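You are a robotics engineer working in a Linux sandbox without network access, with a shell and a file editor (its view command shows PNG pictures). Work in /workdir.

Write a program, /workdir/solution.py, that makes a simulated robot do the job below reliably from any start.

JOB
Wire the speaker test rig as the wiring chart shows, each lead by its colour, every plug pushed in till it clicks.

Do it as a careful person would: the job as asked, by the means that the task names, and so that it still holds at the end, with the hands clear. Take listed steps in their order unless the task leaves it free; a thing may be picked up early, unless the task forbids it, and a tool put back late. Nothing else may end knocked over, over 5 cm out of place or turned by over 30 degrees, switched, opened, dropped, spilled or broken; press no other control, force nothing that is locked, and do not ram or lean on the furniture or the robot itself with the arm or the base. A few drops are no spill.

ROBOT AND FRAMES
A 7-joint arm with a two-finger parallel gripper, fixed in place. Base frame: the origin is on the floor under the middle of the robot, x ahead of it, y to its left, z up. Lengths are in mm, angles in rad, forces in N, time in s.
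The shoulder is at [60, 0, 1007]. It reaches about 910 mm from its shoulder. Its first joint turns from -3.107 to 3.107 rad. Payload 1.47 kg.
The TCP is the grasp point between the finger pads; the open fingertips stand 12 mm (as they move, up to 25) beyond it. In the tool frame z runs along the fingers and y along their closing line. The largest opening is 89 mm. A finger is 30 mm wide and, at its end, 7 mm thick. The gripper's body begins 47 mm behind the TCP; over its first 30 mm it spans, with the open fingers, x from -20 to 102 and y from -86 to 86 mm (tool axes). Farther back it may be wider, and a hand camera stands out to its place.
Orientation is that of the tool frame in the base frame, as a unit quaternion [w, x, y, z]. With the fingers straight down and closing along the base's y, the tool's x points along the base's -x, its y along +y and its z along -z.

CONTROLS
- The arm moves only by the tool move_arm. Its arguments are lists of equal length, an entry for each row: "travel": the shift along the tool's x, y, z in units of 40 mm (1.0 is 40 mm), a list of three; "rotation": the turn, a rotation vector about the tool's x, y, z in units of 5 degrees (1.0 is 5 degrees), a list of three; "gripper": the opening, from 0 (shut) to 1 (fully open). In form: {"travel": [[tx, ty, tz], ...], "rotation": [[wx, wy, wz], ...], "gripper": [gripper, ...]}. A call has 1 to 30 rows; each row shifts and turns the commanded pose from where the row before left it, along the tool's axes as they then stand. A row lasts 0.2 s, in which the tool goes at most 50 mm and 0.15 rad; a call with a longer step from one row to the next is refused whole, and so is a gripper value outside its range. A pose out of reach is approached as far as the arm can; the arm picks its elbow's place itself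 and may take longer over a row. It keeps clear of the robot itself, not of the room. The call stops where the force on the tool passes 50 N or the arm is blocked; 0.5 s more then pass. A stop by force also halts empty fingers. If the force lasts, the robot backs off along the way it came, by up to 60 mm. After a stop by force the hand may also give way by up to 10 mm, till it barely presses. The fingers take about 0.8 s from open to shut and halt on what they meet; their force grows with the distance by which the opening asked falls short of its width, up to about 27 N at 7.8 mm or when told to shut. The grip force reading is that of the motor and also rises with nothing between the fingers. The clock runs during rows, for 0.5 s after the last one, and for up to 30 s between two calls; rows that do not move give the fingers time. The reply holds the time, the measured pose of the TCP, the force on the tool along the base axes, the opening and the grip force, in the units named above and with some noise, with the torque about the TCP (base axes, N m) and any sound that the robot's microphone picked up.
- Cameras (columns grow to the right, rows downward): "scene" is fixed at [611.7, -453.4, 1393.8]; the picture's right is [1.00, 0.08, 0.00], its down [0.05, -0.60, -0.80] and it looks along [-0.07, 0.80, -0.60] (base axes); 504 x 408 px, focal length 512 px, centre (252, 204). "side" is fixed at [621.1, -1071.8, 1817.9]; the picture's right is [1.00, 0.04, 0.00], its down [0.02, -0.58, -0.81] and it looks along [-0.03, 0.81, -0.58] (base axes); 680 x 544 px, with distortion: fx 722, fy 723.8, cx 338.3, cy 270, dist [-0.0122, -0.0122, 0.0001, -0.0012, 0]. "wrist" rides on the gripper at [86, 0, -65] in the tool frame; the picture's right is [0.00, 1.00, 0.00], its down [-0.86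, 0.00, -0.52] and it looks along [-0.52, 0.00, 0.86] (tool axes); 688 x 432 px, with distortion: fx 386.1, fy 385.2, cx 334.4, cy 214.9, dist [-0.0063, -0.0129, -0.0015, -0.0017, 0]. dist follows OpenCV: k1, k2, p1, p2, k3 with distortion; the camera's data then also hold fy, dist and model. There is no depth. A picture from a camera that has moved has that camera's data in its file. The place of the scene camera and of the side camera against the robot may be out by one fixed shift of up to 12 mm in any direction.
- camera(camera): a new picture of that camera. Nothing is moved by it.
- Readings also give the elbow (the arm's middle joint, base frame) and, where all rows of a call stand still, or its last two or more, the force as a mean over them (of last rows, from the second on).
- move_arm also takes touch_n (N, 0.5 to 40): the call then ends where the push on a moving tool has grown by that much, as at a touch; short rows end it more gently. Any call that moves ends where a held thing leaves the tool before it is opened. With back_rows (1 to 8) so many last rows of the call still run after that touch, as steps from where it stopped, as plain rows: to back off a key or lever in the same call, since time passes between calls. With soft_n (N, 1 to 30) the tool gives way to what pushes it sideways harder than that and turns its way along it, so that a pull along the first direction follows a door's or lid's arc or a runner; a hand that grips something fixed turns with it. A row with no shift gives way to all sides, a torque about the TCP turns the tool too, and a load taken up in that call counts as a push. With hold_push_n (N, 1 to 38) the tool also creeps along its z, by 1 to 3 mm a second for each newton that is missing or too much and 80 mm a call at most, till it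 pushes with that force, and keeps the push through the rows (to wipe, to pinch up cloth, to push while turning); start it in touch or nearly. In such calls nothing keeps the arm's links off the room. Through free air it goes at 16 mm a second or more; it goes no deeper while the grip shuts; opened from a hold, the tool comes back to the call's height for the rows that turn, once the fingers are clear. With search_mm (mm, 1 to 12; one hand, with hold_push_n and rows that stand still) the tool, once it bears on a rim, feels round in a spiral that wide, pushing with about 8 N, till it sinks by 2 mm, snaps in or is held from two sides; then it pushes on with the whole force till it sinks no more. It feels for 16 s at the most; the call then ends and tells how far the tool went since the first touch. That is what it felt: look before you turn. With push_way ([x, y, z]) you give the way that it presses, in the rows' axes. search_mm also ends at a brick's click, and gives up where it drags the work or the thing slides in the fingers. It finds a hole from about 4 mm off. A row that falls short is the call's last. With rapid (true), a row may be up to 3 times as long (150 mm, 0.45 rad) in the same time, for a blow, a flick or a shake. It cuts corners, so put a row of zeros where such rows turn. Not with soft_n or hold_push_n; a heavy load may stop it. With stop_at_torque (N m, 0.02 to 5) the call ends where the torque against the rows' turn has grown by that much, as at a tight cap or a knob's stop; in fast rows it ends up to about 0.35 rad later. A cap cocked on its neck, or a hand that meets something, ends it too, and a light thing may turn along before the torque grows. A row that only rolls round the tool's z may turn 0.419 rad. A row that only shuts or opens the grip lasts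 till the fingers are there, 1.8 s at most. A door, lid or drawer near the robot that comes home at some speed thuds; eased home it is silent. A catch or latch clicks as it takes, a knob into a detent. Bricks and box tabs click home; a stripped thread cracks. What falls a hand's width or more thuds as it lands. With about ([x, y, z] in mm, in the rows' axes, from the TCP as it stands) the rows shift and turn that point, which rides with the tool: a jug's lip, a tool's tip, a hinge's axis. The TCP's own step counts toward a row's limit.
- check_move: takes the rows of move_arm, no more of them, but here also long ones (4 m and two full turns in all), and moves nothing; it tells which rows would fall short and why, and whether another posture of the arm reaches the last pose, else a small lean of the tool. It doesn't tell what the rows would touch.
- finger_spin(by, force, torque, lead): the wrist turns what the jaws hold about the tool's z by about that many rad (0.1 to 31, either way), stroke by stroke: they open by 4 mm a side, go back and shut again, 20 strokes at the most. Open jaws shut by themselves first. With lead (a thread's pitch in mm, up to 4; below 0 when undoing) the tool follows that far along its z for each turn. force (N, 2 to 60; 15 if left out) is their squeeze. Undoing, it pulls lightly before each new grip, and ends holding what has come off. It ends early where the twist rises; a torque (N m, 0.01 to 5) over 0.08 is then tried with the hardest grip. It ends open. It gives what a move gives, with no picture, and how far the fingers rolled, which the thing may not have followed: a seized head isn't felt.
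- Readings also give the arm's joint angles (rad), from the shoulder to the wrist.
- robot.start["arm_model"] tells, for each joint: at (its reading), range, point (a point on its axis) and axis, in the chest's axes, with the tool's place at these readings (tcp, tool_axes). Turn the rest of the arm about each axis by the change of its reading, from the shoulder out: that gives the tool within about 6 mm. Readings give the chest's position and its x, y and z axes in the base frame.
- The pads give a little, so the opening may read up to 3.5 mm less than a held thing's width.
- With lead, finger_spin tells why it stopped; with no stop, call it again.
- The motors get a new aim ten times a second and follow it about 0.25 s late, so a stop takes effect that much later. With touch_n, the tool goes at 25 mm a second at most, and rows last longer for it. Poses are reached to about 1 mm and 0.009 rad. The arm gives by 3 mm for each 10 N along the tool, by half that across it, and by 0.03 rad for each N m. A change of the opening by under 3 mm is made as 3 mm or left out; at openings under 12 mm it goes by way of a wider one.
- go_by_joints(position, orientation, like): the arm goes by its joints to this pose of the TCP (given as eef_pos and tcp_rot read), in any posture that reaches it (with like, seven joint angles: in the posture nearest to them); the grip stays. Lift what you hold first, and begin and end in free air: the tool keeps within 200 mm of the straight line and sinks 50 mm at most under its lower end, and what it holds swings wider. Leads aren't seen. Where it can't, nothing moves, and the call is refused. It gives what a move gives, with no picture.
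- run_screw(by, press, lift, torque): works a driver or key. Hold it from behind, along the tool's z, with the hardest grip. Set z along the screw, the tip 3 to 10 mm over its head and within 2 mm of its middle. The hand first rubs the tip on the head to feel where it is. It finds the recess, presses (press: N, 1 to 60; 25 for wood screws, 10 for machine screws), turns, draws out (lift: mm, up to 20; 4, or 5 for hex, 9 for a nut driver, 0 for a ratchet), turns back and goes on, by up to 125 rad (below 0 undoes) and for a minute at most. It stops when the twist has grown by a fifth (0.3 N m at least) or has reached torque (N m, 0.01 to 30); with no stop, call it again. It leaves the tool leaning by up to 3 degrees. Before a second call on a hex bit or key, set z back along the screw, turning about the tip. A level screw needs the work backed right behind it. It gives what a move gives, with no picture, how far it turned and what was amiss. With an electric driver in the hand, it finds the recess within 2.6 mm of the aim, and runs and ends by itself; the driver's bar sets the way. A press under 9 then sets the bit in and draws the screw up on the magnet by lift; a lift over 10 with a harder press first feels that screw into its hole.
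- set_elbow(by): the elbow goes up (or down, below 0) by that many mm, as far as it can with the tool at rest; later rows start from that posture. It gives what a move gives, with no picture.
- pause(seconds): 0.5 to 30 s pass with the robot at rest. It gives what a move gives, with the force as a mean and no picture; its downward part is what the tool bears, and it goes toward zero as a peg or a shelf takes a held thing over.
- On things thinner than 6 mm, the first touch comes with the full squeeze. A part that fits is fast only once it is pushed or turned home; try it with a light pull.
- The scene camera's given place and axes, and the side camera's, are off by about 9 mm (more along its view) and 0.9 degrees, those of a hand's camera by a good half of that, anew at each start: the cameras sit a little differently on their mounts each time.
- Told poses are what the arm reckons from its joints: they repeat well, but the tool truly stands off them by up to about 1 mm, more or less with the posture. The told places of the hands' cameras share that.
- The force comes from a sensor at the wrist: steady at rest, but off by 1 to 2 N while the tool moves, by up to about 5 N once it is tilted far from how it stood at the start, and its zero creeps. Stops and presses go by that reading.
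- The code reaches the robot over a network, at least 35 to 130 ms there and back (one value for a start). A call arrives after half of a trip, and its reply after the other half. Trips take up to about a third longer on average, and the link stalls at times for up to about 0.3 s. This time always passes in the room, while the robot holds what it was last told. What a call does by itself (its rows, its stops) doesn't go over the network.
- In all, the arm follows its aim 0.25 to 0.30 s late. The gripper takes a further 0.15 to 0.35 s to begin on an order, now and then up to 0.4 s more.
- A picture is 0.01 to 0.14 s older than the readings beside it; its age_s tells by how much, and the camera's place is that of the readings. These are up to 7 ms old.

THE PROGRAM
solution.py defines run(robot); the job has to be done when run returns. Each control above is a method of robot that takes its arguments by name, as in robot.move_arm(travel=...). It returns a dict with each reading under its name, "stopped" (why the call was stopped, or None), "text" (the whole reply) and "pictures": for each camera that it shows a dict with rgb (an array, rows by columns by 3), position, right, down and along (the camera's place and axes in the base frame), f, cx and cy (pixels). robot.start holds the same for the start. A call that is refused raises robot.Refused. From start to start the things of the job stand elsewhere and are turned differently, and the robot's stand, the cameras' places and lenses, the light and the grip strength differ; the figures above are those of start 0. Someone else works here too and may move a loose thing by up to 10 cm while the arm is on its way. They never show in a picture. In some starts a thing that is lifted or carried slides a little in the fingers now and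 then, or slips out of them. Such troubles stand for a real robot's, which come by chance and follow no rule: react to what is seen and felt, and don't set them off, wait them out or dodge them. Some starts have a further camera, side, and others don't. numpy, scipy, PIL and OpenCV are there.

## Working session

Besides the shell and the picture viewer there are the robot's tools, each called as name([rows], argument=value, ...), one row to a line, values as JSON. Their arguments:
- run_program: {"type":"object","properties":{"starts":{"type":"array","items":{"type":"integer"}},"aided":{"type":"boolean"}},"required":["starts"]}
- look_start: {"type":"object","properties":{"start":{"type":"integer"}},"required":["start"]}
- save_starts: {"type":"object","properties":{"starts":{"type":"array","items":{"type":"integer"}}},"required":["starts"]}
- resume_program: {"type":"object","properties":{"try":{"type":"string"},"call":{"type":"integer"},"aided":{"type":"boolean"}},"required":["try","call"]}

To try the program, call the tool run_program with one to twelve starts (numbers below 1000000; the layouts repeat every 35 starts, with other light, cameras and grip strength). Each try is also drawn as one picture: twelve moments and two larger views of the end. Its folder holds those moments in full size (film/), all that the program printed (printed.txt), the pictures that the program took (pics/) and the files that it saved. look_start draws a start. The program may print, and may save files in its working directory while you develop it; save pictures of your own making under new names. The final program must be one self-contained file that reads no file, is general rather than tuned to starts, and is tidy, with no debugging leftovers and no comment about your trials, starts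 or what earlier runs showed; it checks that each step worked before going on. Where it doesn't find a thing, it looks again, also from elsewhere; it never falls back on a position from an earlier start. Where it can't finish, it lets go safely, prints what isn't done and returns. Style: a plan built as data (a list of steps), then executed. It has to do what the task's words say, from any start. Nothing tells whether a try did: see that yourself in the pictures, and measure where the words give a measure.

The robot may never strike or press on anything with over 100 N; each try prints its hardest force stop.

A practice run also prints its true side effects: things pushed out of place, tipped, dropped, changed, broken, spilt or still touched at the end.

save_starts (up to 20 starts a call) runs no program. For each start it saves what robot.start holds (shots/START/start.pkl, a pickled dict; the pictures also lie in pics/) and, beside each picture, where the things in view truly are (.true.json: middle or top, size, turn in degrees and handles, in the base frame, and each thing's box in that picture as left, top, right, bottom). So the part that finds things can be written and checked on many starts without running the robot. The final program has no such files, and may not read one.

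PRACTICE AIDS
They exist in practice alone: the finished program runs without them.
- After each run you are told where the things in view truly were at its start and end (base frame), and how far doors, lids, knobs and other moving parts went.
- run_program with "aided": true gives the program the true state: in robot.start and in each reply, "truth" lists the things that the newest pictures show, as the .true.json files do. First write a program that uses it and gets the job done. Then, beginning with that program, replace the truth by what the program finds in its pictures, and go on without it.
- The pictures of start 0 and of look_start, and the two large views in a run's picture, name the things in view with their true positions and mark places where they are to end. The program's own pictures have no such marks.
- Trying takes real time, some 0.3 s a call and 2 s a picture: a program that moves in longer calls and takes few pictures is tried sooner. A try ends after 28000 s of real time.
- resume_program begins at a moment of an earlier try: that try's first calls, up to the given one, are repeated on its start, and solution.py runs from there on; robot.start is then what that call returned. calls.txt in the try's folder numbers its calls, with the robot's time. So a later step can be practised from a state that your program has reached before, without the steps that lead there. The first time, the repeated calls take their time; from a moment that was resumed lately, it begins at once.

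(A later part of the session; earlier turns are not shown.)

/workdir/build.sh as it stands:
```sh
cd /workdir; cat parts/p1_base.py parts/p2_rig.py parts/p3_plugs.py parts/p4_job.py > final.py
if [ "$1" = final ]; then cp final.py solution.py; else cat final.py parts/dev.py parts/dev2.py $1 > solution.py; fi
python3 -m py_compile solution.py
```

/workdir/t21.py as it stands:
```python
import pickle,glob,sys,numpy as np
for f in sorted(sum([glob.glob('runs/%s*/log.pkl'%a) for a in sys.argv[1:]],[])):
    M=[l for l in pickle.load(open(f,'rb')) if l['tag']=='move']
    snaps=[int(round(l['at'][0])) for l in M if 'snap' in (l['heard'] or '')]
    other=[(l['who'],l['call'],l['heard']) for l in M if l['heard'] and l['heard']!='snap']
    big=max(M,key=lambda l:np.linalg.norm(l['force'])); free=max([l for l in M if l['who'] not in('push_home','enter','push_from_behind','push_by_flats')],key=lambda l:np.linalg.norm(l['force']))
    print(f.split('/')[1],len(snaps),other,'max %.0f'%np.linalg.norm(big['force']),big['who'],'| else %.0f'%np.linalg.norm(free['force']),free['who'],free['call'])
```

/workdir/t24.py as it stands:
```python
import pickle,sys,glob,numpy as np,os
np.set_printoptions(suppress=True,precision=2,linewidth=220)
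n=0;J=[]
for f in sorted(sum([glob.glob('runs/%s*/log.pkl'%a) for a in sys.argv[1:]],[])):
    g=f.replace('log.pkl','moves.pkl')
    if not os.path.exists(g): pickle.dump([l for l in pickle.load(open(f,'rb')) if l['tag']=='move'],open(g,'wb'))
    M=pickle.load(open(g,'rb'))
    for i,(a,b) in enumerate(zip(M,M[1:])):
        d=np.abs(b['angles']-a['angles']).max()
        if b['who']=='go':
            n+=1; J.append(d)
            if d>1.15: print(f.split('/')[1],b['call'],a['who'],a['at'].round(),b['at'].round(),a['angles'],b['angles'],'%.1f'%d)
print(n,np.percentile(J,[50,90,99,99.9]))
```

run_program(starts=[2143,2145,2148,2152,2156,2157,2161,2162,2163,2166,2197,2179])

```text
start 2143: the program ran to its end; ended at 640 s after 424 calls; force stops 0; side effects: none; picture: runs/031_start2143/film.png
truly, at the start (base frame, mm): white lead middle [458.0, 146.0, 743.0]; white plug middle [523.0, 215.0, 747.0], turned -60.0 degrees; white plug middle [550.0, 168.0, 747.0], turned -60.0 degrees; yellow lead middle [285.0, 206.0, 743.0]; yellow plug middle [322.0, 293.0, 747.0], turned -39.0 degrees; yellow plug middle [363.0, 260.0, 747.0], turned -39.0 degrees; blue lead middle [529.0, 85.0, 743.0]; blue plug middle [608.0, 138.0, 747.0], turned -73.0 degrees; blue plug middle [624.0, 86.0, 747.0], turned -73.0 degrees; red lead middle [402.0, 238.0, 743.0]; red plug middle [452.0, 322.0, 747.0], turned -54.0 degrees; red plug middle [484.0, 278.0, 747.0], turned -54.0 degrees
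truly, at the end (base frame, mm): white lead middle [335.0, 349.0, 757.0]; white plug middle [371.0, 437.0, 774.0], turned -45.0 degrees; white plug middle [421.0, 386.0, 774.0], turned -45.0 degrees; yellow lead middle [409.0, 273.0, 758.0]; yellow plug middle [451.0, 357.0, 774.0], turned -45.0 degrees; yellow plug middle [491.0, 316.0, 774.0], turned -45.0 degrees; blue lead middle [496.0, 190.0, 756.0]; blue plug middle [520.0, 287.0, 774.0], turned -45.0 degrees; blue plug middle [594.0, 213.0, 774.0], turned -45.0 degrees; red lead middle [547.0, 144.0, 759.0]; red plug middle [549.0, 258.0, 774.0], turned -45.0 degrees; red plug middle [659.0, 148.0, 774.0], turned -45.0 degrees
All eight plugs are in as the chart shows.

start 2145: the program ran to its end; ended at 738 s after 455 calls; force stops 0; side effects: none; picture: runs/031_start2145/film.png
truly, at the start (base frame, mm): white lead middle [415.0, 95.0, 743.0]; white plug middle [480.0, 164.0, 747.0], turned -60.0 degrees; white plug middle [507.0, 117.0, 747.0], turned -60.0 degrees; yellow lead middle [260.0, 206.0, 743.0]; yellow plug middle [275.0, 301.0, 747.0], turned -24.0 degrees; yellow plug middle [322.0, 277.0, 747.0], turned -26.0 degrees; blue lead middle [556.0, 2.0, 743.0]; blue plug middle [562.0, 97.0, 747.0], turned -20.0 degrees; blue plug middle [612.0, 78.0, 747.0], turned -20.0 degrees; red lead middle [326.0, 154.0, 743.0]; red plug middle [391.0, 224.0, 747.0], turned -57.0 degrees; red plug middle [401.0, 196.0, 747.0], turned -42.0 degrees
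truly, at the end (base frame, mm): white lead middle [298.0, 312.0, 757.0]; white plug middle [335.0, 400.0, 774.0], turned -45.0 degrees; white plug middle [385.0, 350.0, 774.0], turned -45.0 degrees; yellow lead middle [372.0, 237.0, 759.0]; yellow plug middle [415.0, 320.0, 774.0], turned -45.0 degrees; yellow plug middle [455.0, 280.0, 774.0], turned -45.0 degrees; blue lead middle [460.0, 155.0, 756.0]; blue plug middle [484.0, 251.0, 774.0], turned -45.0 degrees; blue plug middle [559.0, 178.0, 774.0], turned -45.0 degrees; red lead middle [509.0, 110.0, 761.0]; red plug middle [513.0, 222.0, 774.0], turned -45.0 degrees; red plug middle [623.0, 112.0, 774.0], turned -46.0 degrees
All eight plugs are in as the chart shows.

start 2148: the program ran to its end; ended at 1036 s after 703 calls; force stops 0; side effects: none; picture: runs/031_start2148/film.png
truly, at the start (base frame, mm): white lead middle [551.0, 33.0, 746.0]; white plug middle [608.0, 104.0, 747.0], turned -53.0 degrees; white plug middle [636.0, 76.0, 747.0], turned -49.0 degrees; yellow lead middle [406.0, 170.0, 743.0]; yellow plug middle [420.0, 264.0, 747.0], turned -25.0 degrees; yellow plug middle [469.0, 241.0, 747.0], turned -25.0 degrees; blue lead middle [634.0, -87.0, 743.0]; blue plug middle [656.0, 5.0, 747.0], turned -30.0 degrees; blue plug middle [703.0, -22.0, 747.0], turned -30.0 degrees; red lead middle [488.0, 68.0, 744.0]; red plug middle [523.0, 159.0, 747.0], turned -37.0 degrees; red plug middle [563.0, 122.0, 747.0], turned -36.0 degrees
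truly, at the end (base frame, mm): white lead middle [441.0, 243.0, 757.0]; white plug middle [477.0, 330.0, 774.0], turned -45.0 degrees; white plug middle [527.0, 280.0, 774.0], turned -45.0 degrees; yellow lead middle [516.0, 167.0, 757.0]; yellow plug middle [557.0, 251.0, 774.0], turned -45.0 degrees; yellow plug middle [597.0, 210.0, 774.0], turned -45.0 degrees; blue lead middle [600.0, 84.0, 757.0]; blue plug middle [626.0, 180.0, 774.0], turned -45.0 degrees; blue plug middle [700.0, 107.0, 774.0], turned -45.0 degrees; red lead middle [657.0, 36.0, 779.0]; red plug middle [765.0, 41.0, 774.0], turned -45.0 degrees; red plug middle [655.0, 151.0, 774.0], turned -44.0 degrees
plug_in: the blue plug is askew in the fingers
plug_in: the blue plug is askew in the fingers
plug_in: the blue plug is askew in the fingers
plug_in: the blue plug is askew in the fingers
plug_in: the blue plug is askew in the fingers
plug_in: the blue plug is askew in the fingers
plug_in: the blue plug is askew in the fingers
plug_in: the blue plug is askew in the fingers
plug_first: the red plug is askew in the fingers
plug_first: the red plug is askew in the fingers
plug_first: the red plug is askew in the fingers
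plug_in: the red plug is askew in the fingers
All eight plugs are in as the chart shows.

start 2152: the program ran to its end; ended at 750 s after 465 calls; force stops 0; side effects: none; picture: runs/031_start2152/film.png
truly, at the start (base frame, mm): white lead middle [523.0, 5.0, 746.0]; white plug middle [539.0, 99.0, 747.0], turned -27.0 degrees; white plug middle [588.0, 74.0, 747.0], turned -25.0 degrees; yellow lead middle [354.0, 213.0, 743.0]; yellow plug middle [419.0, 283.0, 747.0], turned -59.0 degrees; yellow plug middle [447.0, 237.0, 747.0], turned -59.0 degrees; blue lead middle [573.0, -50.0, 744.0]; blue plug middle [617.0, 33.0, 747.0], turned -46.0 degrees; blue plug middle [656.0, -5.0, 747.0], turned -43.0 degrees; red lead middle [433.0, 135.0, 743.0]; red plug middle [490.0, 210.0, 747.0], turned -54.0 degrees; red plug middle [522.0, 166.0, 747.0], turned -54.0 degrees
truly, at the end (base frame, mm): white lead middle [409.0, 275.0, 757.0]; white plug middle [442.0, 366.0, 774.0], turned -45.0 degrees; white plug middle [492.0, 316.0, 774.0], turned -45.0 degrees; yellow lead middle [479.0, 202.0, 758.0]; yellow plug middle [521.0, 285.0, 774.0], turned -45.0 degrees; yellow plug middle [562.0, 245.0, 774.0], turned -45.0 degrees; blue lead middle [566.0, 119.0, 755.0]; blue plug middle [590.0, 216.0, 774.0], turned -45.0 degrees; blue plug middle [664.0, 141.0, 774.0], turned -45.0 degrees; red lead middle [616.0, 76.0, 760.0]; red plug middle [620.0, 187.0, 774.0], turned -45.0 degrees; red plug middle [730.0, 77.0, 774.0], turned -45.0 degrees; wiring chart middle [727.0, 429.0, 873.0], turned -58.0 degrees
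plug_first: the blue plug is out of reach
All eight plugs are in as the chart shows.

start 2156: the program ran to its end; ended at 647 s after 430 calls; force stops 0; side effects: none; picture: runs/031_start2156/film.png
truly, at the start (base frame, mm): white lead middle [628.0, -48.0, 743.0]; white plug middle [640.0, 47.0, 747.0], turned -24.0 degrees; white plug middle [688.0, 24.0, 747.0], turned -22.0 degrees; yellow lead middle [422.0, 176.0, 743.0]; yellow plug middle [468.0, 259.0, 747.0], turned -45.0 degrees; yellow plug middle [506.0, 221.0, 747.0], turned -45.0 degrees; blue lead middle [670.0, -97.0, 745.0]; blue plug middle [733.0, -27.0, 747.0], turned -58.0 degrees; blue plug middle [762.0, -73.0, 747.0], turned -58.0 degrees; red lead middle [500.0, 47.0, 743.0]; red plug middle [540.0, 134.0, 747.0], turned -41.0 degrees; red plug middle [580.0, 98.0, 747.0], turned -41.0 degrees; duster middle [477.0, 490.0, 759.0], its own corners [[571.0, 528.0, 741.0], [511.0, 428.0, 741.0], [402.0, 503.0, 748.0], [482.0, 566.0, 751.0]], 18% lying open
truly, at the end (base frame, mm): white lead middle [479.0, 205.0, 757.0]; white plug middle [512.0, 295.0, 774.0], turned -46.0 degrees; white plug middle [562.0, 245.0, 774.0], turned -45.0 degrees; yellow lead middle [551.0, 131.0, 758.0]; yellow plug middle [592.0, 215.0, 774.0], turned -45.0 degrees; yellow plug middle [633.0, 175.0, 774.0], turned -45.0 degrees; blue lead middle [638.0, 48.0, 756.0]; blue plug middle [662.0, 146.0, 774.0], turned -45.0 degrees; blue plug middle [735.0, 71.0, 774.0], turned -45.0 degrees; red lead middle [686.0, 4.0, 760.0]; red plug middle [690.0, 116.0, 774.0], turned -45.0 degrees; red plug middle [800.0, 6.0, 774.0], turned -45.0 degrees; wiring chart middle [812.0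, 345.0, 873.0], turned -56.0 degrees
All eight plugs are in as the chart shows.

start 2157: the program ran to its end; ended at 663 s after 415 calls; force stops 0; side effects: none; picture: runs/031_start2157/film.png
truly, at the start (base frame, mm): white lead middle [526.0, 149.0, 743.0]; white plug middle [549.0, 242.0, 747.0], turned -30.0 degrees; white plug middle [594.0, 214.0, 747.0], turned -29.0 degrees; yellow lead middle [344.0, 379.0, 743.0]; yellow plug middle [415.0, 443.0, 747.0], turned -65.0 degrees; yellow plug middle [438.0, 394.0, 747.0], turned -65.0 degrees; blue lead middle [570.0, 102.0, 745.0]; blue plug middle [638.0, 168.0, 747.0], turned -60.0 degrees; blue plug middle [662.0, 121.0, 747.0], turned -62.0 degrees; red lead middle [418.0, 292.0, 743.0]; red plug middle [491.0, 352.0, 747.0], turned -67.0 degrees; red plug middle [512.0, 302.0, 747.0], turned -67.0 degrees
truly, at the end (base frame, mm): white lead middle [406.0, 419.0, 757.0]; white plug middle [441.0, 507.0, 774.0], turned -45.0 degrees; white plug middle [492.0, 457.0, 774.0], turned -45.0 degrees; yellow lead middle [479.0, 344.0, 758.0]; yellow plug middle [521.0, 427.0, 774.0], turned -45.0 degrees; yellow plug middle [561.0, 386.0, 774.0], turned -45.0 degrees; blue lead middle [566.0, 259.0, 756.0]; blue plug middle [590.0, 357.0, 774.0], turned -45.0 degrees; blue plug middle [664.0, 283.0, 774.0], turned -45.0 degrees; red lead middle [615.0, 216.0, 760.0]; red plug middle [619.0, 328.0, 774.0], turned -45.0 degrees; red plug middle [729.0, 218.0, 774.0], turned -45.0 degrees
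All eight plugs are in as the chart shows.

start 2161: the program ran to its end; ended at 712 s after 460 calls; force stops 0; side effects: none; picture: runs/031_start2161/film.png
truly, at the start (base frame, mm): white lead middle [535.0, 119.0, 745.0]; white plug middle [575.0, 205.0, 747.0], turned -42.0 degrees; white plug middle [616.0, 168.0, 747.0], turned -42.0 degrees; yellow lead middle [331.0, 270.0, 743.0]; yellow plug middle [395.0, 340.0, 747.0], turned -59.0 degrees; yellow plug middle [423.0, 293.0, 747.0], turned -59.0 degrees; blue lead middle [553.0, 51.0, 744.0]; blue plug middle [632.0, 105.0, 747.0], turned -72.0 degrees; blue plug middle [648.0, 51.0, 747.0], turned -73.0 degrees; red lead middle [487.0, 189.0, 743.0]; red plug middle [505.0, 282.0, 747.0], turned -27.0 degrees; red plug middle [553.0, 257.0, 747.0], turned -28.0 degrees
truly, at the end (base frame, mm): white lead middle [406.0, 347.0, 757.0]; white plug middle [441.0, 436.0, 774.0], turned -45.0 degrees; white plug middle [492.0, 386.0, 774.0], turned -45.0 degrees; yellow lead middle [479.0, 273.0, 758.0]; yellow plug middle [521.0, 357.0, 774.0], turned -45.0 degrees; yellow plug middle [561.0, 315.0, 774.0], turned -45.0 degrees; blue lead middle [567.0, 189.0, 756.0]; blue plug middle [591.0, 287.0, 774.0], turned -45.0 degrees; blue plug middle [664.0, 213.0, 774.0], turned -45.0 degrees; red lead middle [616.0, 146.0, 761.0]; red plug middle [620.0, 258.0, 774.0], turned -45.0 degrees; red plug middle [730.0, 148.0, 774.0], turned -45.0 degrees; wiring chart middle [761.0, 441.0, 873.0], turned -44.0 degrees
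All eight plugs are in as the chart shows.

start 2162: the program ran to its end; ended at 787 s after 474 calls; force stops 0; side effects: none; picture: runs/031_start2162/film.png
truly, at the start (base frame, mm): white lead middle [519.0, -73.0, 743.0]; white plug middle [570.0, 7.0, 747.0], turned -49.0 degrees; white plug middle [605.0, -33.0, 747.0], turned -49.0 degrees; yellow lead middle [428.0, 116.0, 745.0]; yellow plug middle [453.0, 209.0, 747.0], turned -29.0 degrees; yellow plug middle [499.0, 178.0, 747.0], turned -32.0 degrees; blue lead middle [612.0, -83.0, 743.0]; blue plug middle [693.0, -27.0, 747.0], turned -80.0 degrees; blue plug middle [703.0, -81.0, 747.0], turned -80.0 degrees; red lead middle [469.0, 57.0, 744.0]; red plug middle [527.0, 127.0, 747.0], turned -60.0 degrees; red plug middle [565.0, 83.0, 747.0], turned -59.0 degrees
truly, at the end (base frame, mm): white lead middle [443.0, 169.0, 757.0]; white plug middle [476.0, 259.0, 774.0], turned -46.0 degrees; white plug middle [526.0, 209.0, 774.0], turned -45.0 degrees; yellow lead middle [520.0, 94.0, 756.0]; yellow plug middle [557.0, 180.0, 774.0], turned -44.0 degrees; yellow plug middle [597.0, 139.0, 774.0], turned -45.0 degrees; blue lead middle [608.0, 6.0, 757.0]; blue plug middle [626.0, 109.0, 774.0], turned -45.0 degrees; blue plug middle [700.0, 36.0, 774.0], turned -45.0 degrees; red lead middle [651.0, -30.0, 760.0]; red plug middle [655.0, 81.0, 774.0], turned -45.0 degrees; red plug middle [765.0, -29.0, 774.0], turned -45.0 degrees; wiring chart middle [878.0, 333.0, 873.0], turned -37.0 degrees
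plug_first: the yellow plug is out of reach
All eight plugs are in as the chart shows.

start 2163: the program ran to its end; ended at 841 s after 521 calls; force stops 0; side effects: none; picture: runs/031_start2163/film.png
truly, at the start (base frame, mm): white lead middle [452.0, 144.0, 743.0]; white plug middle [521.0, 209.0, 747.0], turned -63.0 degrees; white plug middle [545.0, 161.0, 747.0], turned -63.0 degrees; yellow lead middle [332.0, 256.0, 744.0]; yellow plug middle [323.0, 350.0, 747.0], turned -11.0 degrees; yellow plug middle [376.0, 341.0, 747.0], turned -11.0 degrees; blue lead middle [564.0, 25.0, 743.0]; blue plug middle [598.0, 114.0, 747.0], turned -37.0 degrees; blue plug middle [641.0, 81.0, 747.0], turned -37.0 degrees; red lead middle [353.0, 236.0, 744.0]; red plug middle [421.0, 304.0, 747.0], turned -61.0 degrees; red plug middle [445.0, 256.0, 747.0], turned -61.0 degrees
truly, at the end (base frame, mm): white lead middle [335.0, 349.0, 757.0]; white plug middle [371.0, 437.0, 774.0], turned -45.0 degrees; white plug middle [420.0, 386.0, 774.0], turned -45.0 degrees; yellow lead middle [414.0, 269.0, 758.0]; yellow plug middle [451.0, 356.0, 774.0], turned -44.0 degrees; yellow plug middle [491.0, 316.0, 774.0], turned -45.0 degrees; blue lead middle [496.0, 189.0, 756.0]; blue plug middle [520.0, 286.0, 774.0], turned -45.0 degrees; blue plug middle [594.0, 213.0, 774.0], turned -45.0 degrees; red lead middle [544.0, 146.0, 761.0]; red plug middle [548.0, 257.0, 774.0], turned -45.0 degrees; red plug middle [659.0, 148.0, 774.0], turned -45.0 degrees; wiring chart middle [697.0, 456.0, 873.0], turned -47.0 degrees
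plug_first: the yellow plug is out of reach
All eight plugs are in as the chart shows.

start 2166: the program ran to its end; ended at 760 s after 473 calls; force stops 0; side effects: none; picture: runs/031_start2166/film.png
truly, at the start (base frame, mm): white lead middle [406.0, 89.0, 744.0]; white plug middle [475.0, 152.0, 747.0], turned -65.0 degrees; white plug middle [500.0, 105.0, 747.0], turned -64.0 degrees; yellow lead middle [293.0, 208.0, 743.0]; yellow plug middle [299.0, 303.0, 747.0], turned -20.0 degrees; yellow plug middle [350.0, 285.0, 747.0], turned -20.0 degrees; blue lead middle [470.0, 0.0, 743.0]; blue plug middle [539.0, 65.0, 747.0], turned -63.0 degrees; blue plug middle [564.0, 16.0, 747.0], turned -63.0 degrees; red lead middle [374.0, 150.0, 745.0]; red plug middle [401.0, 241.0, 747.0], turned -32.0 degrees; red plug middle [447.0, 212.0, 747.0], turned -33.0 degrees
truly, at the end (base frame, mm): white lead middle [298.0, 314.0, 757.0]; white plug middle [335.0, 401.0, 774.0], turned -45.0 degrees; white plug middle [385.0, 350.0, 774.0], turned -45.0 degrees; yellow lead middle [372.0, 237.0, 759.0]; yellow plug middle [415.0, 321.0, 774.0], turned -45.0 degrees; yellow plug middle [455.0, 280.0, 774.0], turned -45.0 degrees; blue lead middle [460.0, 154.0, 756.0]; blue plug middle [485.0, 251.0, 774.0], turned -45.0 degrees; blue plug middle [558.0, 177.0, 774.0], turned -45.0 degrees; red lead middle [509.0, 110.0, 763.0]; red plug middle [623.0, 112.0, 774.0], turned 135.0 degrees; red plug middle [514.0, 222.0, 774.0], turned 135.0 degrees; wiring chart middle [617.0, 452.0, 873.0], turned -45.0 degrees
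All eight plugs are in as the chart shows.

start 2197: the program ran to its end; ended at 727 s after 479 calls; force stops 0; side effects: none; picture: runs/031_start2197/film.png
truly, at the start (base frame, mm): white lead middle [519.0, -73.0, 743.0]; white plug middle [570.0, 7.0, 747.0], turned -49.0 degrees; white plug middle [605.0, -33.0, 747.0], turned -49.0 degrees; yellow lead middle [428.0, 116.0, 745.0]; yellow plug middle [453.0, 209.0, 747.0], turned -29.0 degrees; yellow plug middle [499.0, 178.0, 747.0], turned -32.0 degrees; blue lead middle [612.0, -83.0, 743.0]; blue plug middle [693.0, -27.0, 747.0], turned -80.0 degrees; blue plug middle [703.0, -81.0, 747.0], turned -80.0 degrees; red lead middle [469.0, 57.0, 744.0]; red plug middle [527.0, 127.0, 747.0], turned -60.0 degrees; red plug middle [565.0, 83.0, 747.0], turned -59.0 degrees
truly, at the end (base frame, mm): white lead middle [445.0, 168.0, 758.0]; white plug middle [476.0, 259.0, 774.0], turned -46.0 degrees; white plug middle [527.0, 210.0, 774.0], turned -45.0 degrees; yellow lead middle [520.0, 94.0, 757.0]; yellow plug middle [556.0, 180.0, 774.0], turned -45.0 degrees; yellow plug middle [597.0, 139.0, 774.0], turned -45.0 degrees; blue lead middle [608.0, 6.0, 757.0]; blue plug middle [627.0, 110.0, 774.0], turned -45.0 degrees; blue plug middle [699.0, 36.0, 774.0], turned -45.0 degrees; red lead middle [651.0, -30.0, 759.0]; red plug middle [655.0, 80.0, 774.0], turned -45.0 degrees; red plug middle [765.0, -29.0, 774.0], turned -46.0 degrees; wiring chart middle [878.0, 333.0, 873.0], turned -37.0 degrees
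plug_first: the yellow plug is out of reach
All eight plugs are in as the chart shows.

start 2179: the program ran to its end; ended at 695 s after 441 calls; force stops 0; side effects: none; picture: runs/031_start2179/film.png
truly, at the start (base frame, mm): white lead middle [563.0, -27.0, 743.0]; white plug middle [619.0, 51.0, 747.0], turned -51.0 degrees; white plug middle [650.0, 8.0, 747.0], turned -52.0 degrees; yellow lead middle [458.0, 96.0, 743.0]; yellow plug middle [488.0, 187.0, 747.0], turned -35.0 degrees; yellow plug middle [532.0, 156.0, 747.0], turned -35.0 degrees; blue lead middle [664.0, -146.0, 743.0]; blue plug middle [703.0, -60.0, 747.0], turned -41.0 degrees; blue plug middle [744.0, -96.0, 747.0], turned -41.0 degrees; red lead middle [502.0, 26.0, 743.0]; red plug middle [549.0, 109.0, 747.0], turned -45.0 degrees; red plug middle [586.0, 70.0, 747.0], turned -47.0 degrees
truly, at the end (base frame, mm): white lead middle [442.0, 172.0, 757.0]; white plug middle [476.0, 259.0, 774.0], turned -45.0 degrees; white plug middle [527.0, 210.0, 774.0], turned -45.0 degrees; yellow lead middle [516.0, 96.0, 757.0]; yellow plug middle [557.0, 180.0, 774.0], turned -45.0 degrees; yellow plug middle [597.0, 139.0, 774.0], turned -45.0 degrees; blue lead middle [602.0, 13.0, 756.0]; blue plug middle [627.0, 110.0, 774.0], turned -45.0 degrees; blue plug middle [700.0, 36.0, 774.0], turned -45.0 degrees; red lead middle [651.0, -31.0, 761.0]; red plug middle [655.0, 81.0, 774.0], turned -45.0 degrees; red plug middle [765.0, -29.0, 774.0], turned -45.0 degrees
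All eight plugs are in as the chart shows.
```

```bash
cd /workdir && sh build.sh final; python3 t24.py 031 | cut -c1-220 | tail -30; python3 t21.py 031; grep -h sightings runs/031*/log.txt; for d in runs/031*; do echo "== $d"; grep -E '!|TROUBLE in (take|survey|see_held|push|check)|False' $d/log.txt | cut -c1-190 | head -10; done
```

```text
031_start2179 406 go [-161.  -67.  176.] [-111.  -88.  243.] [ 0.4  -0.02 -0.17  2.26  0.55  0.96  2.62] [ 1.28  0.32 -1.38  1.91  0.74  1.57  2.66] 1.2
1881 [0.46 0.67 0.78 1.  ]
031_start2143 8 [] max 30 push_home | else 2 go 252
031_start2145 8 [] max 30 push_home | else 1 line_up 334
031_start2148 8 [] max 28 push_home | else 2 let_go 159
031_start2152 8 [] max 28 push_home | else 2 take 86
031_start2156 8 [] max 29 push_home | else 2 rise 280
031_start2157 8 [] max 28 push_home | else 1 go 328
031_start2161 8 [] max 28 push_home | else 2 lay_down 71
031_start2162 8 [] max 25 push_home | else 2 lay_down 60
031_start2163 8 [] max 27 push_home | else 3 rise 468
031_start2166 8 [] max 45 push_home | else 1 let_go 394
031_start2179 8 [] max 29 push_home | else 2 go 410
031_start2197 8 [] max 26 push_home | else 3 let_go 283
  sightings [5, 4, 3, 6, 5, 4, 4, 8, 4] miss 0.11
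  sightings [7, 3, 3, 4, 6, 4, 6, 4, 4] miss 0.11
  sightings [8, 6, 4, 6, 4, 5, 4, 5, 7, 6] miss 0.13
  sightings [8, 4, 5, 6, 5, 4, 1, 7, 6] miss 0.14
  sightings [8, 6, 5, 7, 6, 5, 5, 6, 8, 6] miss 0.23
  sightings [8, 4, 5, 6, 5, 5, 4, 6, 7, 6] miss 0.14
  sightings [8, 5, 5, 7, 5, 5, 4, 6, 7, 6] miss 0.37
  sightings [8, 4, 5, 7, 5, 5, 4, 7, 7, 6] miss 0.26
  sightings [6, 4, 5, 2, 5, 5, 4, 7, 7, 5] miss 0.22
  sightings [6, 4, 3, 4, 5, 4, 7, 4, 5] miss 0.15
  sightings [8, 4, 5, 7, 6, 5, 5, 6, 8, 6] miss 0.41
  sightings [8, 3, 5, 5, 5, 4, 2, 6, 6] miss 0.12
== runs/031_start2143
  pushed False [-140.8  -25.8   52.6] gave [-0.1 -0.5] [15, 16, 14, 17, 20, 22, 25, 29, 31, 24]
== runs/031_start2145
   ! enter call 213 [ 39.7 -48.   56.8] stopped in row 20: the force on the tool changed by as much   
== runs/031_start2148
  TROUBLE in see_held the blue plug is askew in the fingers
  TROUBLE in see_held the blue plug is askew in the fingers
  TROUBLE in see_held the blue plug is askew in the fingers
  TROUBLE in see_held the blue plug is askew in the fingers
  TROUBLE in see_held the blue plug is askew in the fingers
  TROUBLE in see_held the blue plug is askew in the fingers
  TROUBLE in see_held the blue plug is askew in the fingers
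  TROUBLE in see_held the blue plug is askew in the fingers
  TROUBLE in see_held the red plug is askew in the fingers
  TROUBLE in see_held the red plug is askew in the fingers
== runs/031_start2152
  TROUBLE in take the blue plug is out of reach
   ! enter call 413 [-210.9  -53.4   53.1] stopped in row 17: the force on the tool changed by as much   
   ! enter call 416 [-211.2  -55.4   56.6] stopped in row 15: the force on the tool changed by as much   
   ! enter call 419 [-207.8  -55.5   55.8] stopped in row 14: the force on the tool changed by as much   
== runs/031_start2156
== runs/031_start2157
== runs/031_start2161
== runs/031_start2162
  TROUBLE in take the yellow plug is out of reach
== runs/031_start2163
  pushed False [104.6 -22.8  54.7] gave [-0.  -0.2] [8, 8, 11, 16, 21, 21, 21, 21, 18, 14]
  TROUBLE in take the yellow plug is out of reach
== runs/031_start2166
   ! enter call 378 [-141.2  -55.    53.2] stopped in row 16: the force on the tool changed by as much   
   ! enter call 382 [-141.5  -56.5   56.4] stopped in row 15: the force on the tool changed by as much   
  pushed False [-212.   -32.3   55. ] gave [ 0.9 -1.9] [8, 10, 10, 18, 23, 22, 28, 30, 31, 26]
== runs/031_start2179
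== runs/031_start2197
  TROUBLE in take the yellow plug is out of reach
```

```bash
cd /workdir; ls; ls runs 2>/dev/null | tail; find . -maxdepth 2 -name "031*" | head -20
```

```text
__pycache__
build.sh
cam.py
devlib.py
e.py
edit.py
ev.py
evh.py
exp1.py
exp2.py
exp3.py
exp4.py
exp5.py
exp6.py
exp7.py
final.py
kin.py
looks.py
m1.py
mkres.py
mont.py
mv.py
parts
parts_v1
parts_v2
parts_v3
parts_v4
parts_v5
pics
runs
shots
sm.sh
snaps.py
solution.py
start0
t1.py
t10.py
t11.py
t12.py
t13.py
t14.py
t15.py
t16.py
t17.py
t18.py
t19.py
t2.py
t20.py
t21.py
t22.py
t23.py
t24.py
t25.py
t26.py
t27.py
t3.py
t4.py
t5.py
t6.py
t7.py
t8.py
t9.py
tmp
x_drop.py
x_force.py
x_ph1.py
x_res.py
x_snap.py
zoomheld.py
031_start2148
031_start2152
031_start2156
031_start2157
031_start2161
031_start2162
031_start2163
031_start2166
031_start2179
031_start2197
./runs/031_start2161
./runs/031_start2143
./runs/031_start2166
./runs/031_start2179
./runs/031_start2157
./runs/031_start2163
./runs/031_start2148
./runs/031_start2145
./runs/031_start2197
./runs/031_start2152
./runs/031_start2156
./runs/031_start2162
```

```bash
cd /workdir; wc -l parts/*; cat parts/p3_plugs*
```

```text
   61 parts/dev.py
   33 parts/dev2.py
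  245 parts/p1_base.py
  162 parts/p2_rig.py
  230 parts/p3_plugs.py
  513 parts/p4_job.py
 1244 total


class Plug:
    """A plug's pose: the middle of its body's front and the way its pin points."""

    def __init__(self, front, axis, colour=None, likeness=1.0):
        self.front, self.axis, self.colour, self.likeness = front, axis, colour, likeness
        self.cable, self.burden = None, FREE
        self.heading = np.arctan2(axis[1], axis[0])
        self.across = unit(np.cross(UP, axis))

    def at(self, s, t=0.0):
        s, t = np.broadcast_arrays(s, t)
        return self.front + s[..., None] * self.axis + t[..., None] * self.across

    def turned(self, angle):
        """The same plug, swung round the place where the fingers take it."""
        axis = turn(UP * angle) @ self.axis
        return Plug(self.at(-20.0) + 20 * axis, axis, self.colour)

    def outline(self, view, rings):
        """The corners of a part's outline in a picture. The part is given as (s, radius) of its rings."""
        angles = (np.arange(8) + 0.5) * np.pi / 4
        spokes = np.cos(angles)[:, None] * self.across + np.sin(angles)[:, None] * np.cross(self.axis, self.across)
        pixels = view.pixels(np.concatenate([self.at(s) + spokes * radius / np.cos(np.pi / 8) for s, radius in rings]))
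        return pixels[cv2.convexHull(pixels.astype(np.float32), returnPoints=False)[:, 0]]


def gripped(colour):
    """A plug as the fingers take it from the table, in the tool's frame."""
    axes = hand_axes(0.0, TILT)
    return Plug(np.array([GRASP_BEHIND, 0.0, PLUG_RADIUS - FINGER_BELOW - 0.4]) @ axes, axes[0], colour)


def distinct(plugs):
    """One sighting for each plug, the clearest first."""
    kept = []
    for plug in sorted(plugs, key=lambda plug: -plug.likeness):
        if all(np.linalg.norm(plug.at(-15) - other.at(-15)) > 12 for other in kept):
            kept.append(plug)
    return kept


def by_side(plugs):
    """Which of a lead's plugs would lie to the left and which to the right if its cable did not cross itself."""
    far = min(18, *(len(plug.cable) - 1 for plug in plugs))
    right = np.cross(sum(plug.front - plug.cable[far] for plug in plugs), UP)
    return {side: max(plugs, key=lambda plug: side * plug.cable[far] @ right) for side in (LEFT, RIGHT)}


def cover(corners, pixels):
    """How far a convex outline covers each of these pixels, from 0 to 1."""
    normals = unit((np.roll(corners, -1, axis=0) - corners + 1e-9) @ np.array([[0.0, -1.0], [1.0, 0.0]]))
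    return np.clip(0.5 - (pixels @ normals.T - np.sum(normals * corners, axis=1)).max(axis=-1) / 2, 0, 1)


def ramp(value, none, full):
    return np.clip((value - none) / (full - none), 0, 1).astype(np.float32)


class Scene:
    """One picture of the table, sorted into the leads' colours by how it differs from the wood."""

    def __init__(self, view, rig, fingers=()):
        self.view, self.rig = view, rig
        table = rig.at(np.arange(-400.0, 255.0, 5.0)[:, None], np.arange(-225.0, -10.0, 5.0), 0.0)
        shades = np.log(cv2.GaussianBlur(view.rgb, (0, 0), 0.7) + 4)
        shades -= np.median(view.sample(shades, table[view.shows(table)]), axis=0)
        wide = cv2.medianBlur(np.clip(128 + 80 * shades.mean(axis=2), 0, 255).astype(np.uint8), 91)
        red, green, blue = shades.transpose(2, 0, 1) - np.clip((wide.astype(np.float32) - 128) / 80, -0.5, 0.5)
        warm, cool, light = red - green, blue - red, (red + green + blue) / 3
        self.maps = {"red": ramp(warm, 0.2, 0.55), "blue": ramp(cool, 0.65, 1.05) * ramp(blue, -0.55, -0.2),
                     "yellow": ramp(green - blue, 0.15, 0.45) * ramp(warm, 0.45, 0.3),
                     "white": ramp(cool, 0.08, 0.21) * ramp(cool, 0.75, 0.55) * ramp(light, -0.3, -0.05)}
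        dull = ramp(self.maps["red"] + self.maps["blue"] + self.maps["yellow"], 0.8, 0.3)
        self.black, self.metal = ramp(red, -0.55, -1.05) * ramp(blue, -0.1, -0.5), ramp(light, -0.1, -0.3) * dull
        for corners in fingers:
            cv2.fillConvexPoly(self.black, cv2.convexHull(np.round(view.pixels(corners)).astype(np.int32)), 0.0)

    def likeness(self, colour, cones, headings):
        """How much a plug of this colour shows with its black cone at these places, at these headings."""
        axes = direction(headings)

        def share(image, along, aside):
            s, t = (grid.ravel()[:, None] for grid in np.meshgrid(along, aside))
            spots = cones[..., None, :] + (s - CONE_MIDDLE) * axes[..., None, :] + t * np.cross(UP, axes)[..., None, :]
            return (self.view.sample(image, spots) * self.view.shows(spots)).mean(axis=-1)

        paint, body = self.maps[colour], np.linspace(-26, -4, 6)
        flanks = np.minimum(share(paint, body, [-12.0, -14.0]), share(paint, body, [12.0, 14.0]))
        return ((share(paint, body, [-4.5, 0.0, 4.5]) - flanks) * share(self.black, [-37.0, -35.0, -33.0], [-1.0, 1.0])
                * (0.7 + 0.3 * share(self.metal, np.linspace(12, 26, 4), [0.0]))
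                * (1 - share(self.black, [-36.0, -30.0], [-11.0, 11.0])))

    def refine(self, plug):
        """Fit the outlines of body, cone and pin of a plug that lies flat."""
        box = self.view.pixels(plug.at(np.array([-46.0, 36.0])[:, None], np.array([-13.0, 13.0]))).reshape(-1, 2)
        inside = np.zeros(self.black.shape, np.uint8)
        cv2.fillConvexPoly(inside, np.round(box[[0, 1, 3, 2]]).astype(np.int32), 1)
        rows, columns = np.nonzero(inside)
        pixels = np.c_[columns, rows].astype(float)
        paint, black, metal = (image[rows, columns] for image in (self.maps[plug.colour], self.black, self.metal))
        cone_nearer = plug.axis @ (plug.front - self.view.place) > 0

        def moved(x):
            return Plug(plug.at(x[0], x[1]), direction(plug.heading + x[2] / 20), plug.colour, plug.likeness)

        def misses(x):
            body, cone, pin = (cover(moved(x).outline(self.view, part), pixels) for part in (BODY, CONE, PIN))
            body, cone, pin = ((body * (1 - cone), cone, pin * (1 - body)) if cone_nearer else
                               (body * (1 - pin), cone * (1 - body), pin))
            return np.r_[body - paint, cone - black, 0.5 * (pin - metal)]

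        return moved(least_squares(misses, np.zeros(3), max_nfev=20, ftol=1e-5).x)

    def trace(self, plug):
        """Follow a plug's cable from its cone on, as far as it shows."""
        paint = cv2.GaussianBlur(self.maps[plug.colour], (0, 0), 1.5)
        kinks, bends = (grid.ravel() for grid in np.meshgrid(np.linspace(-0.3, 0.3, 13), np.linspace(-0.2, 0.2, 11)))
        turns = kinks[:, None] + bends[:, None] * np.arange(6)
        path, heading = [plug.at(CONE[0][0]) - UP * 2], plug.heading + np.pi
        while len(path) < 28:
            arcs = path[-1] + np.cumsum(CABLE_STEP * direction(heading + turns), axis=1)
            fits = (self.view.sample(paint, arcs) * self.view.shows(arcs)).mean(axis=1)
            best = np.argmax(fits - 2 * kinks ** 2 - 2 * bends ** 2)
            if fits[best] < 0.2:
                break
            path.append(arcs[best, 0])
            heading += kinks[best]
        plug.cable = np.array(path)
        plug.burden = self.burden(plug)
        return plug

    def burden(self, plug):
        """PINNED where another lead lies against a plug or on its cable, LINKED where the cable first runs over it."""
        others = np.max([image for colour, image in self.maps.items() if colour != plug.colour], axis=0)
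        others -= cv2.dilate(self.maps[plug.colour], np.ones((3, 3)))
        flanks = plug.at(np.arange(-40.0, -10.0, 2.0)[:, None], [-11.0, -9.0, 9.0, 11.0])
        if np.sum(self.view.sample(others, flanks) > 0.7) > 3:
            return PINNED
        if len(plug.cable) < 2:
            return FREE
        path = np.linspace(plug.cable[:-1], plug.cable[1:], 5)
        across = unit(np.cross(UP, np.diff(plug.cable, axis=0)))
        left, covered, right = (self.view.sample(others, path + aside * across) > 0.5 for aside in (4.5, 0.0, -4.5))
        if covered.sum() < 2:
            return FREE
        before = max(0, covered.any(axis=0).argmax() - 1)
        return LINKED if left[:, :before].any() and right[:, :before].any() else PINNED

    def sticks_out(self, socket, colour):
        """How far a plug of this colour stands out of its seat in a socket. None where none shows in it."""
        outs, plug = np.arange(-8.0, 30.0, 0.5), Plug(self.rig.sockets[socket], self.rig.ahead)

        def share(image, along):
            spots = plug.at((along - outs[:, None])[..., None], [-1.5, 0.0, 1.5])
            return self.view.sample(image, spots).mean(axis=(1, 2))

        fit = share(self.black, np.arange(-40.0, -29.0)) * share(self.maps[colour], np.arange(-24.0, -12.0))
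        return np.average(outs, weights=np.maximum(0, fit - 0.7 * fit.max())) if fit.max() > 0.25 else None

    def plugs(self, colour):
        """The plugs of this colour that lie on the table, the clearest first."""
        grid = self.rig.at(np.arange(-480.0, TABLE_RIGHT, 1.5), np.arange(TABLE_FRONT, -6.0, 1.5)[:, None], PLUG_RADIUS)
        black = cv2.GaussianBlur(self.view.sample(self.black, grid) * self.view.shows(grid), (0, 0), 1.5)
        paint = cv2.blur(self.view.sample(self.maps[colour], grid), (17, 17))
        steep = unit(grid - self.view.place)[..., 2] < -0.5
        cones = grid[(black > 0.3) & (black >= cv2.dilate(black, np.ones((3, 3))) - 0.08) & (paint > 0.05) & steep]
        if len(cones) == 0:
            return []
        headings = np.radians(np.arange(0.0, 360.0, 5.0))
        bodies = cones[:, None] + 20 * direction(headings)
        scores = self.likeness(colour, cones[:, None], headings) * (self.rig.local(bodies)[..., 1] < -6)
        found = []
        while scores.max() > 0.55 and len(found) < 3:
            number, way = np.unravel_index(scores.argmax(), scores.shape)
            axis = direction(headings[way])
            found.append(self.trace(self.refine(Plug(cones[number] - CONE_MIDDLE * axis, axis, colour, scores.max()))))
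            scores[np.linalg.norm(cones - cones[number], axis=1) < 8] = 0
            for s in (-25.0, -15.0, -5.0):
                scores[np.linalg.norm(bodies - found[-1].at(s), axis=2) < 11] = 0
        return found


def fit_held(view, expected, backdrop):
    """The pose of the plug in the fingers, from the rim of its black cone and the front edge of its body.

    The plug is seen from behind, against a plain backdrop of this colour.
    """
    rgb = cv2.GaussianBlur(view.rgb, (0, 0), 0.5)
    bright = np.ascontiguousarray(rgb[..., 2 if expected.colour == "blue" else 0])
    tint = np.log((rgb + 8) / (backdrop + 8))
    shade = tint.mean(axis=2)
    foreign = np.tanh(np.hypot(4 * np.linalg.norm(tint - shade[..., None], axis=2), 1.5 * shade)).astype(np.float32)
    frame = np.column_stack([expected.axis, expected.across, np.cross(expected.axis, expected.across)])

    def ring(x, s, angles, radii):
        """Points round the plug when it is moved by x: ahead, aside and up at its cone, pitch and yaw."""
        axes = frame @ turn(np.radians(x[:, 3:]) @ [[0, -1, 0], [0, 0, 1]])
        local = np.c_[np.full(len(angles), s - BODY[0][0]), radii * np.sin(angles), radii * np.cos(angles)]
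        return (expected.at(BODY[0][0]) + x[:, :3] @ frame.T)[:, None] + local @ axes.transpose(0, 2, 1)

    def cone_edge(x):
        angles = np.radians(np.linspace(-90, 90, 19))
        s, radius = CONE[1]
        inside, outside, level = (view.sample(bright, ring(x, s, angles, radius + by)) for by in (-0.35, 0.35, 1.2))
        return np.minimum((outside - inside) / (level + 10), 0.8).mean(axis=1)

    def front_edge(x):
        angles = np.radians([-56, -50, -44, -38, -32, -16, -10, -4, 4, 10, 16, 32, 38, 44, 50, 56])
        flats = 1 / np.cos((angles + np.pi / 8) % (np.pi / 4) - np.pi / 8)
        inside, outside, beyond = (ring(x, BODY[2][0], angles, (PLUG_RADIUS + by) * flats) for by in (-0.4, 0.4, 1.3))
        step = np.linalg.norm(view.sample(rgb, inside) - view.sample(rgb, outside), axis=2) / np.linalg.norm(backdrop)
        return np.exp(np.log(step + 0.01).mean(axis=1) / 2) * (1 - view.sample(foreign, beyond).mean(axis=1))

    def doubt(x):
        return 0.002 * np.sqrt(1 + (x / [0.4, 1.0, 2.0, 5.0, 0.3]) ** 2).sum(axis=1)

    def best(score, x, *steps):
        grid = x + np.stack(np.meshgrid(*steps, indexing="ij"), axis=-1).reshape(-1, 5)
        return grid[np.argmax(score(grid) - doubt(grid))]

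    x = best(cone_edge, np.zeros(5), np.arange(-12, 13, 3), np.arange(-3, 3.1, 0.5), np.arange(-10, 10, 0.35), 0, 0)
    x = best(front_edge, x, 0, 0, 0, np.arange(-24, 24, 0.5), [-1, 0, 1])
    for size in (1.0, 1.0, 0.5, 0.5, 0.25):
        steps = [size * np.linspace(-reach, reach, count)
                 for reach, count in ((1.5, 7), (0.2, 3), (0.8, 9), (1, 5), (0.4, 3))]
        x = best(lambda x: cone_edge(x) + front_edge(x), x, *steps)
    rear, front = (ring(x[None], s, np.zeros(1), 0.0)[0, 0] for s in (BODY[0][0], 0.0))
    return Plug(front, unit(front - rear), expected.colour, min(cone_edge(x[None])[0], front_edge(x[None])[0]))
```

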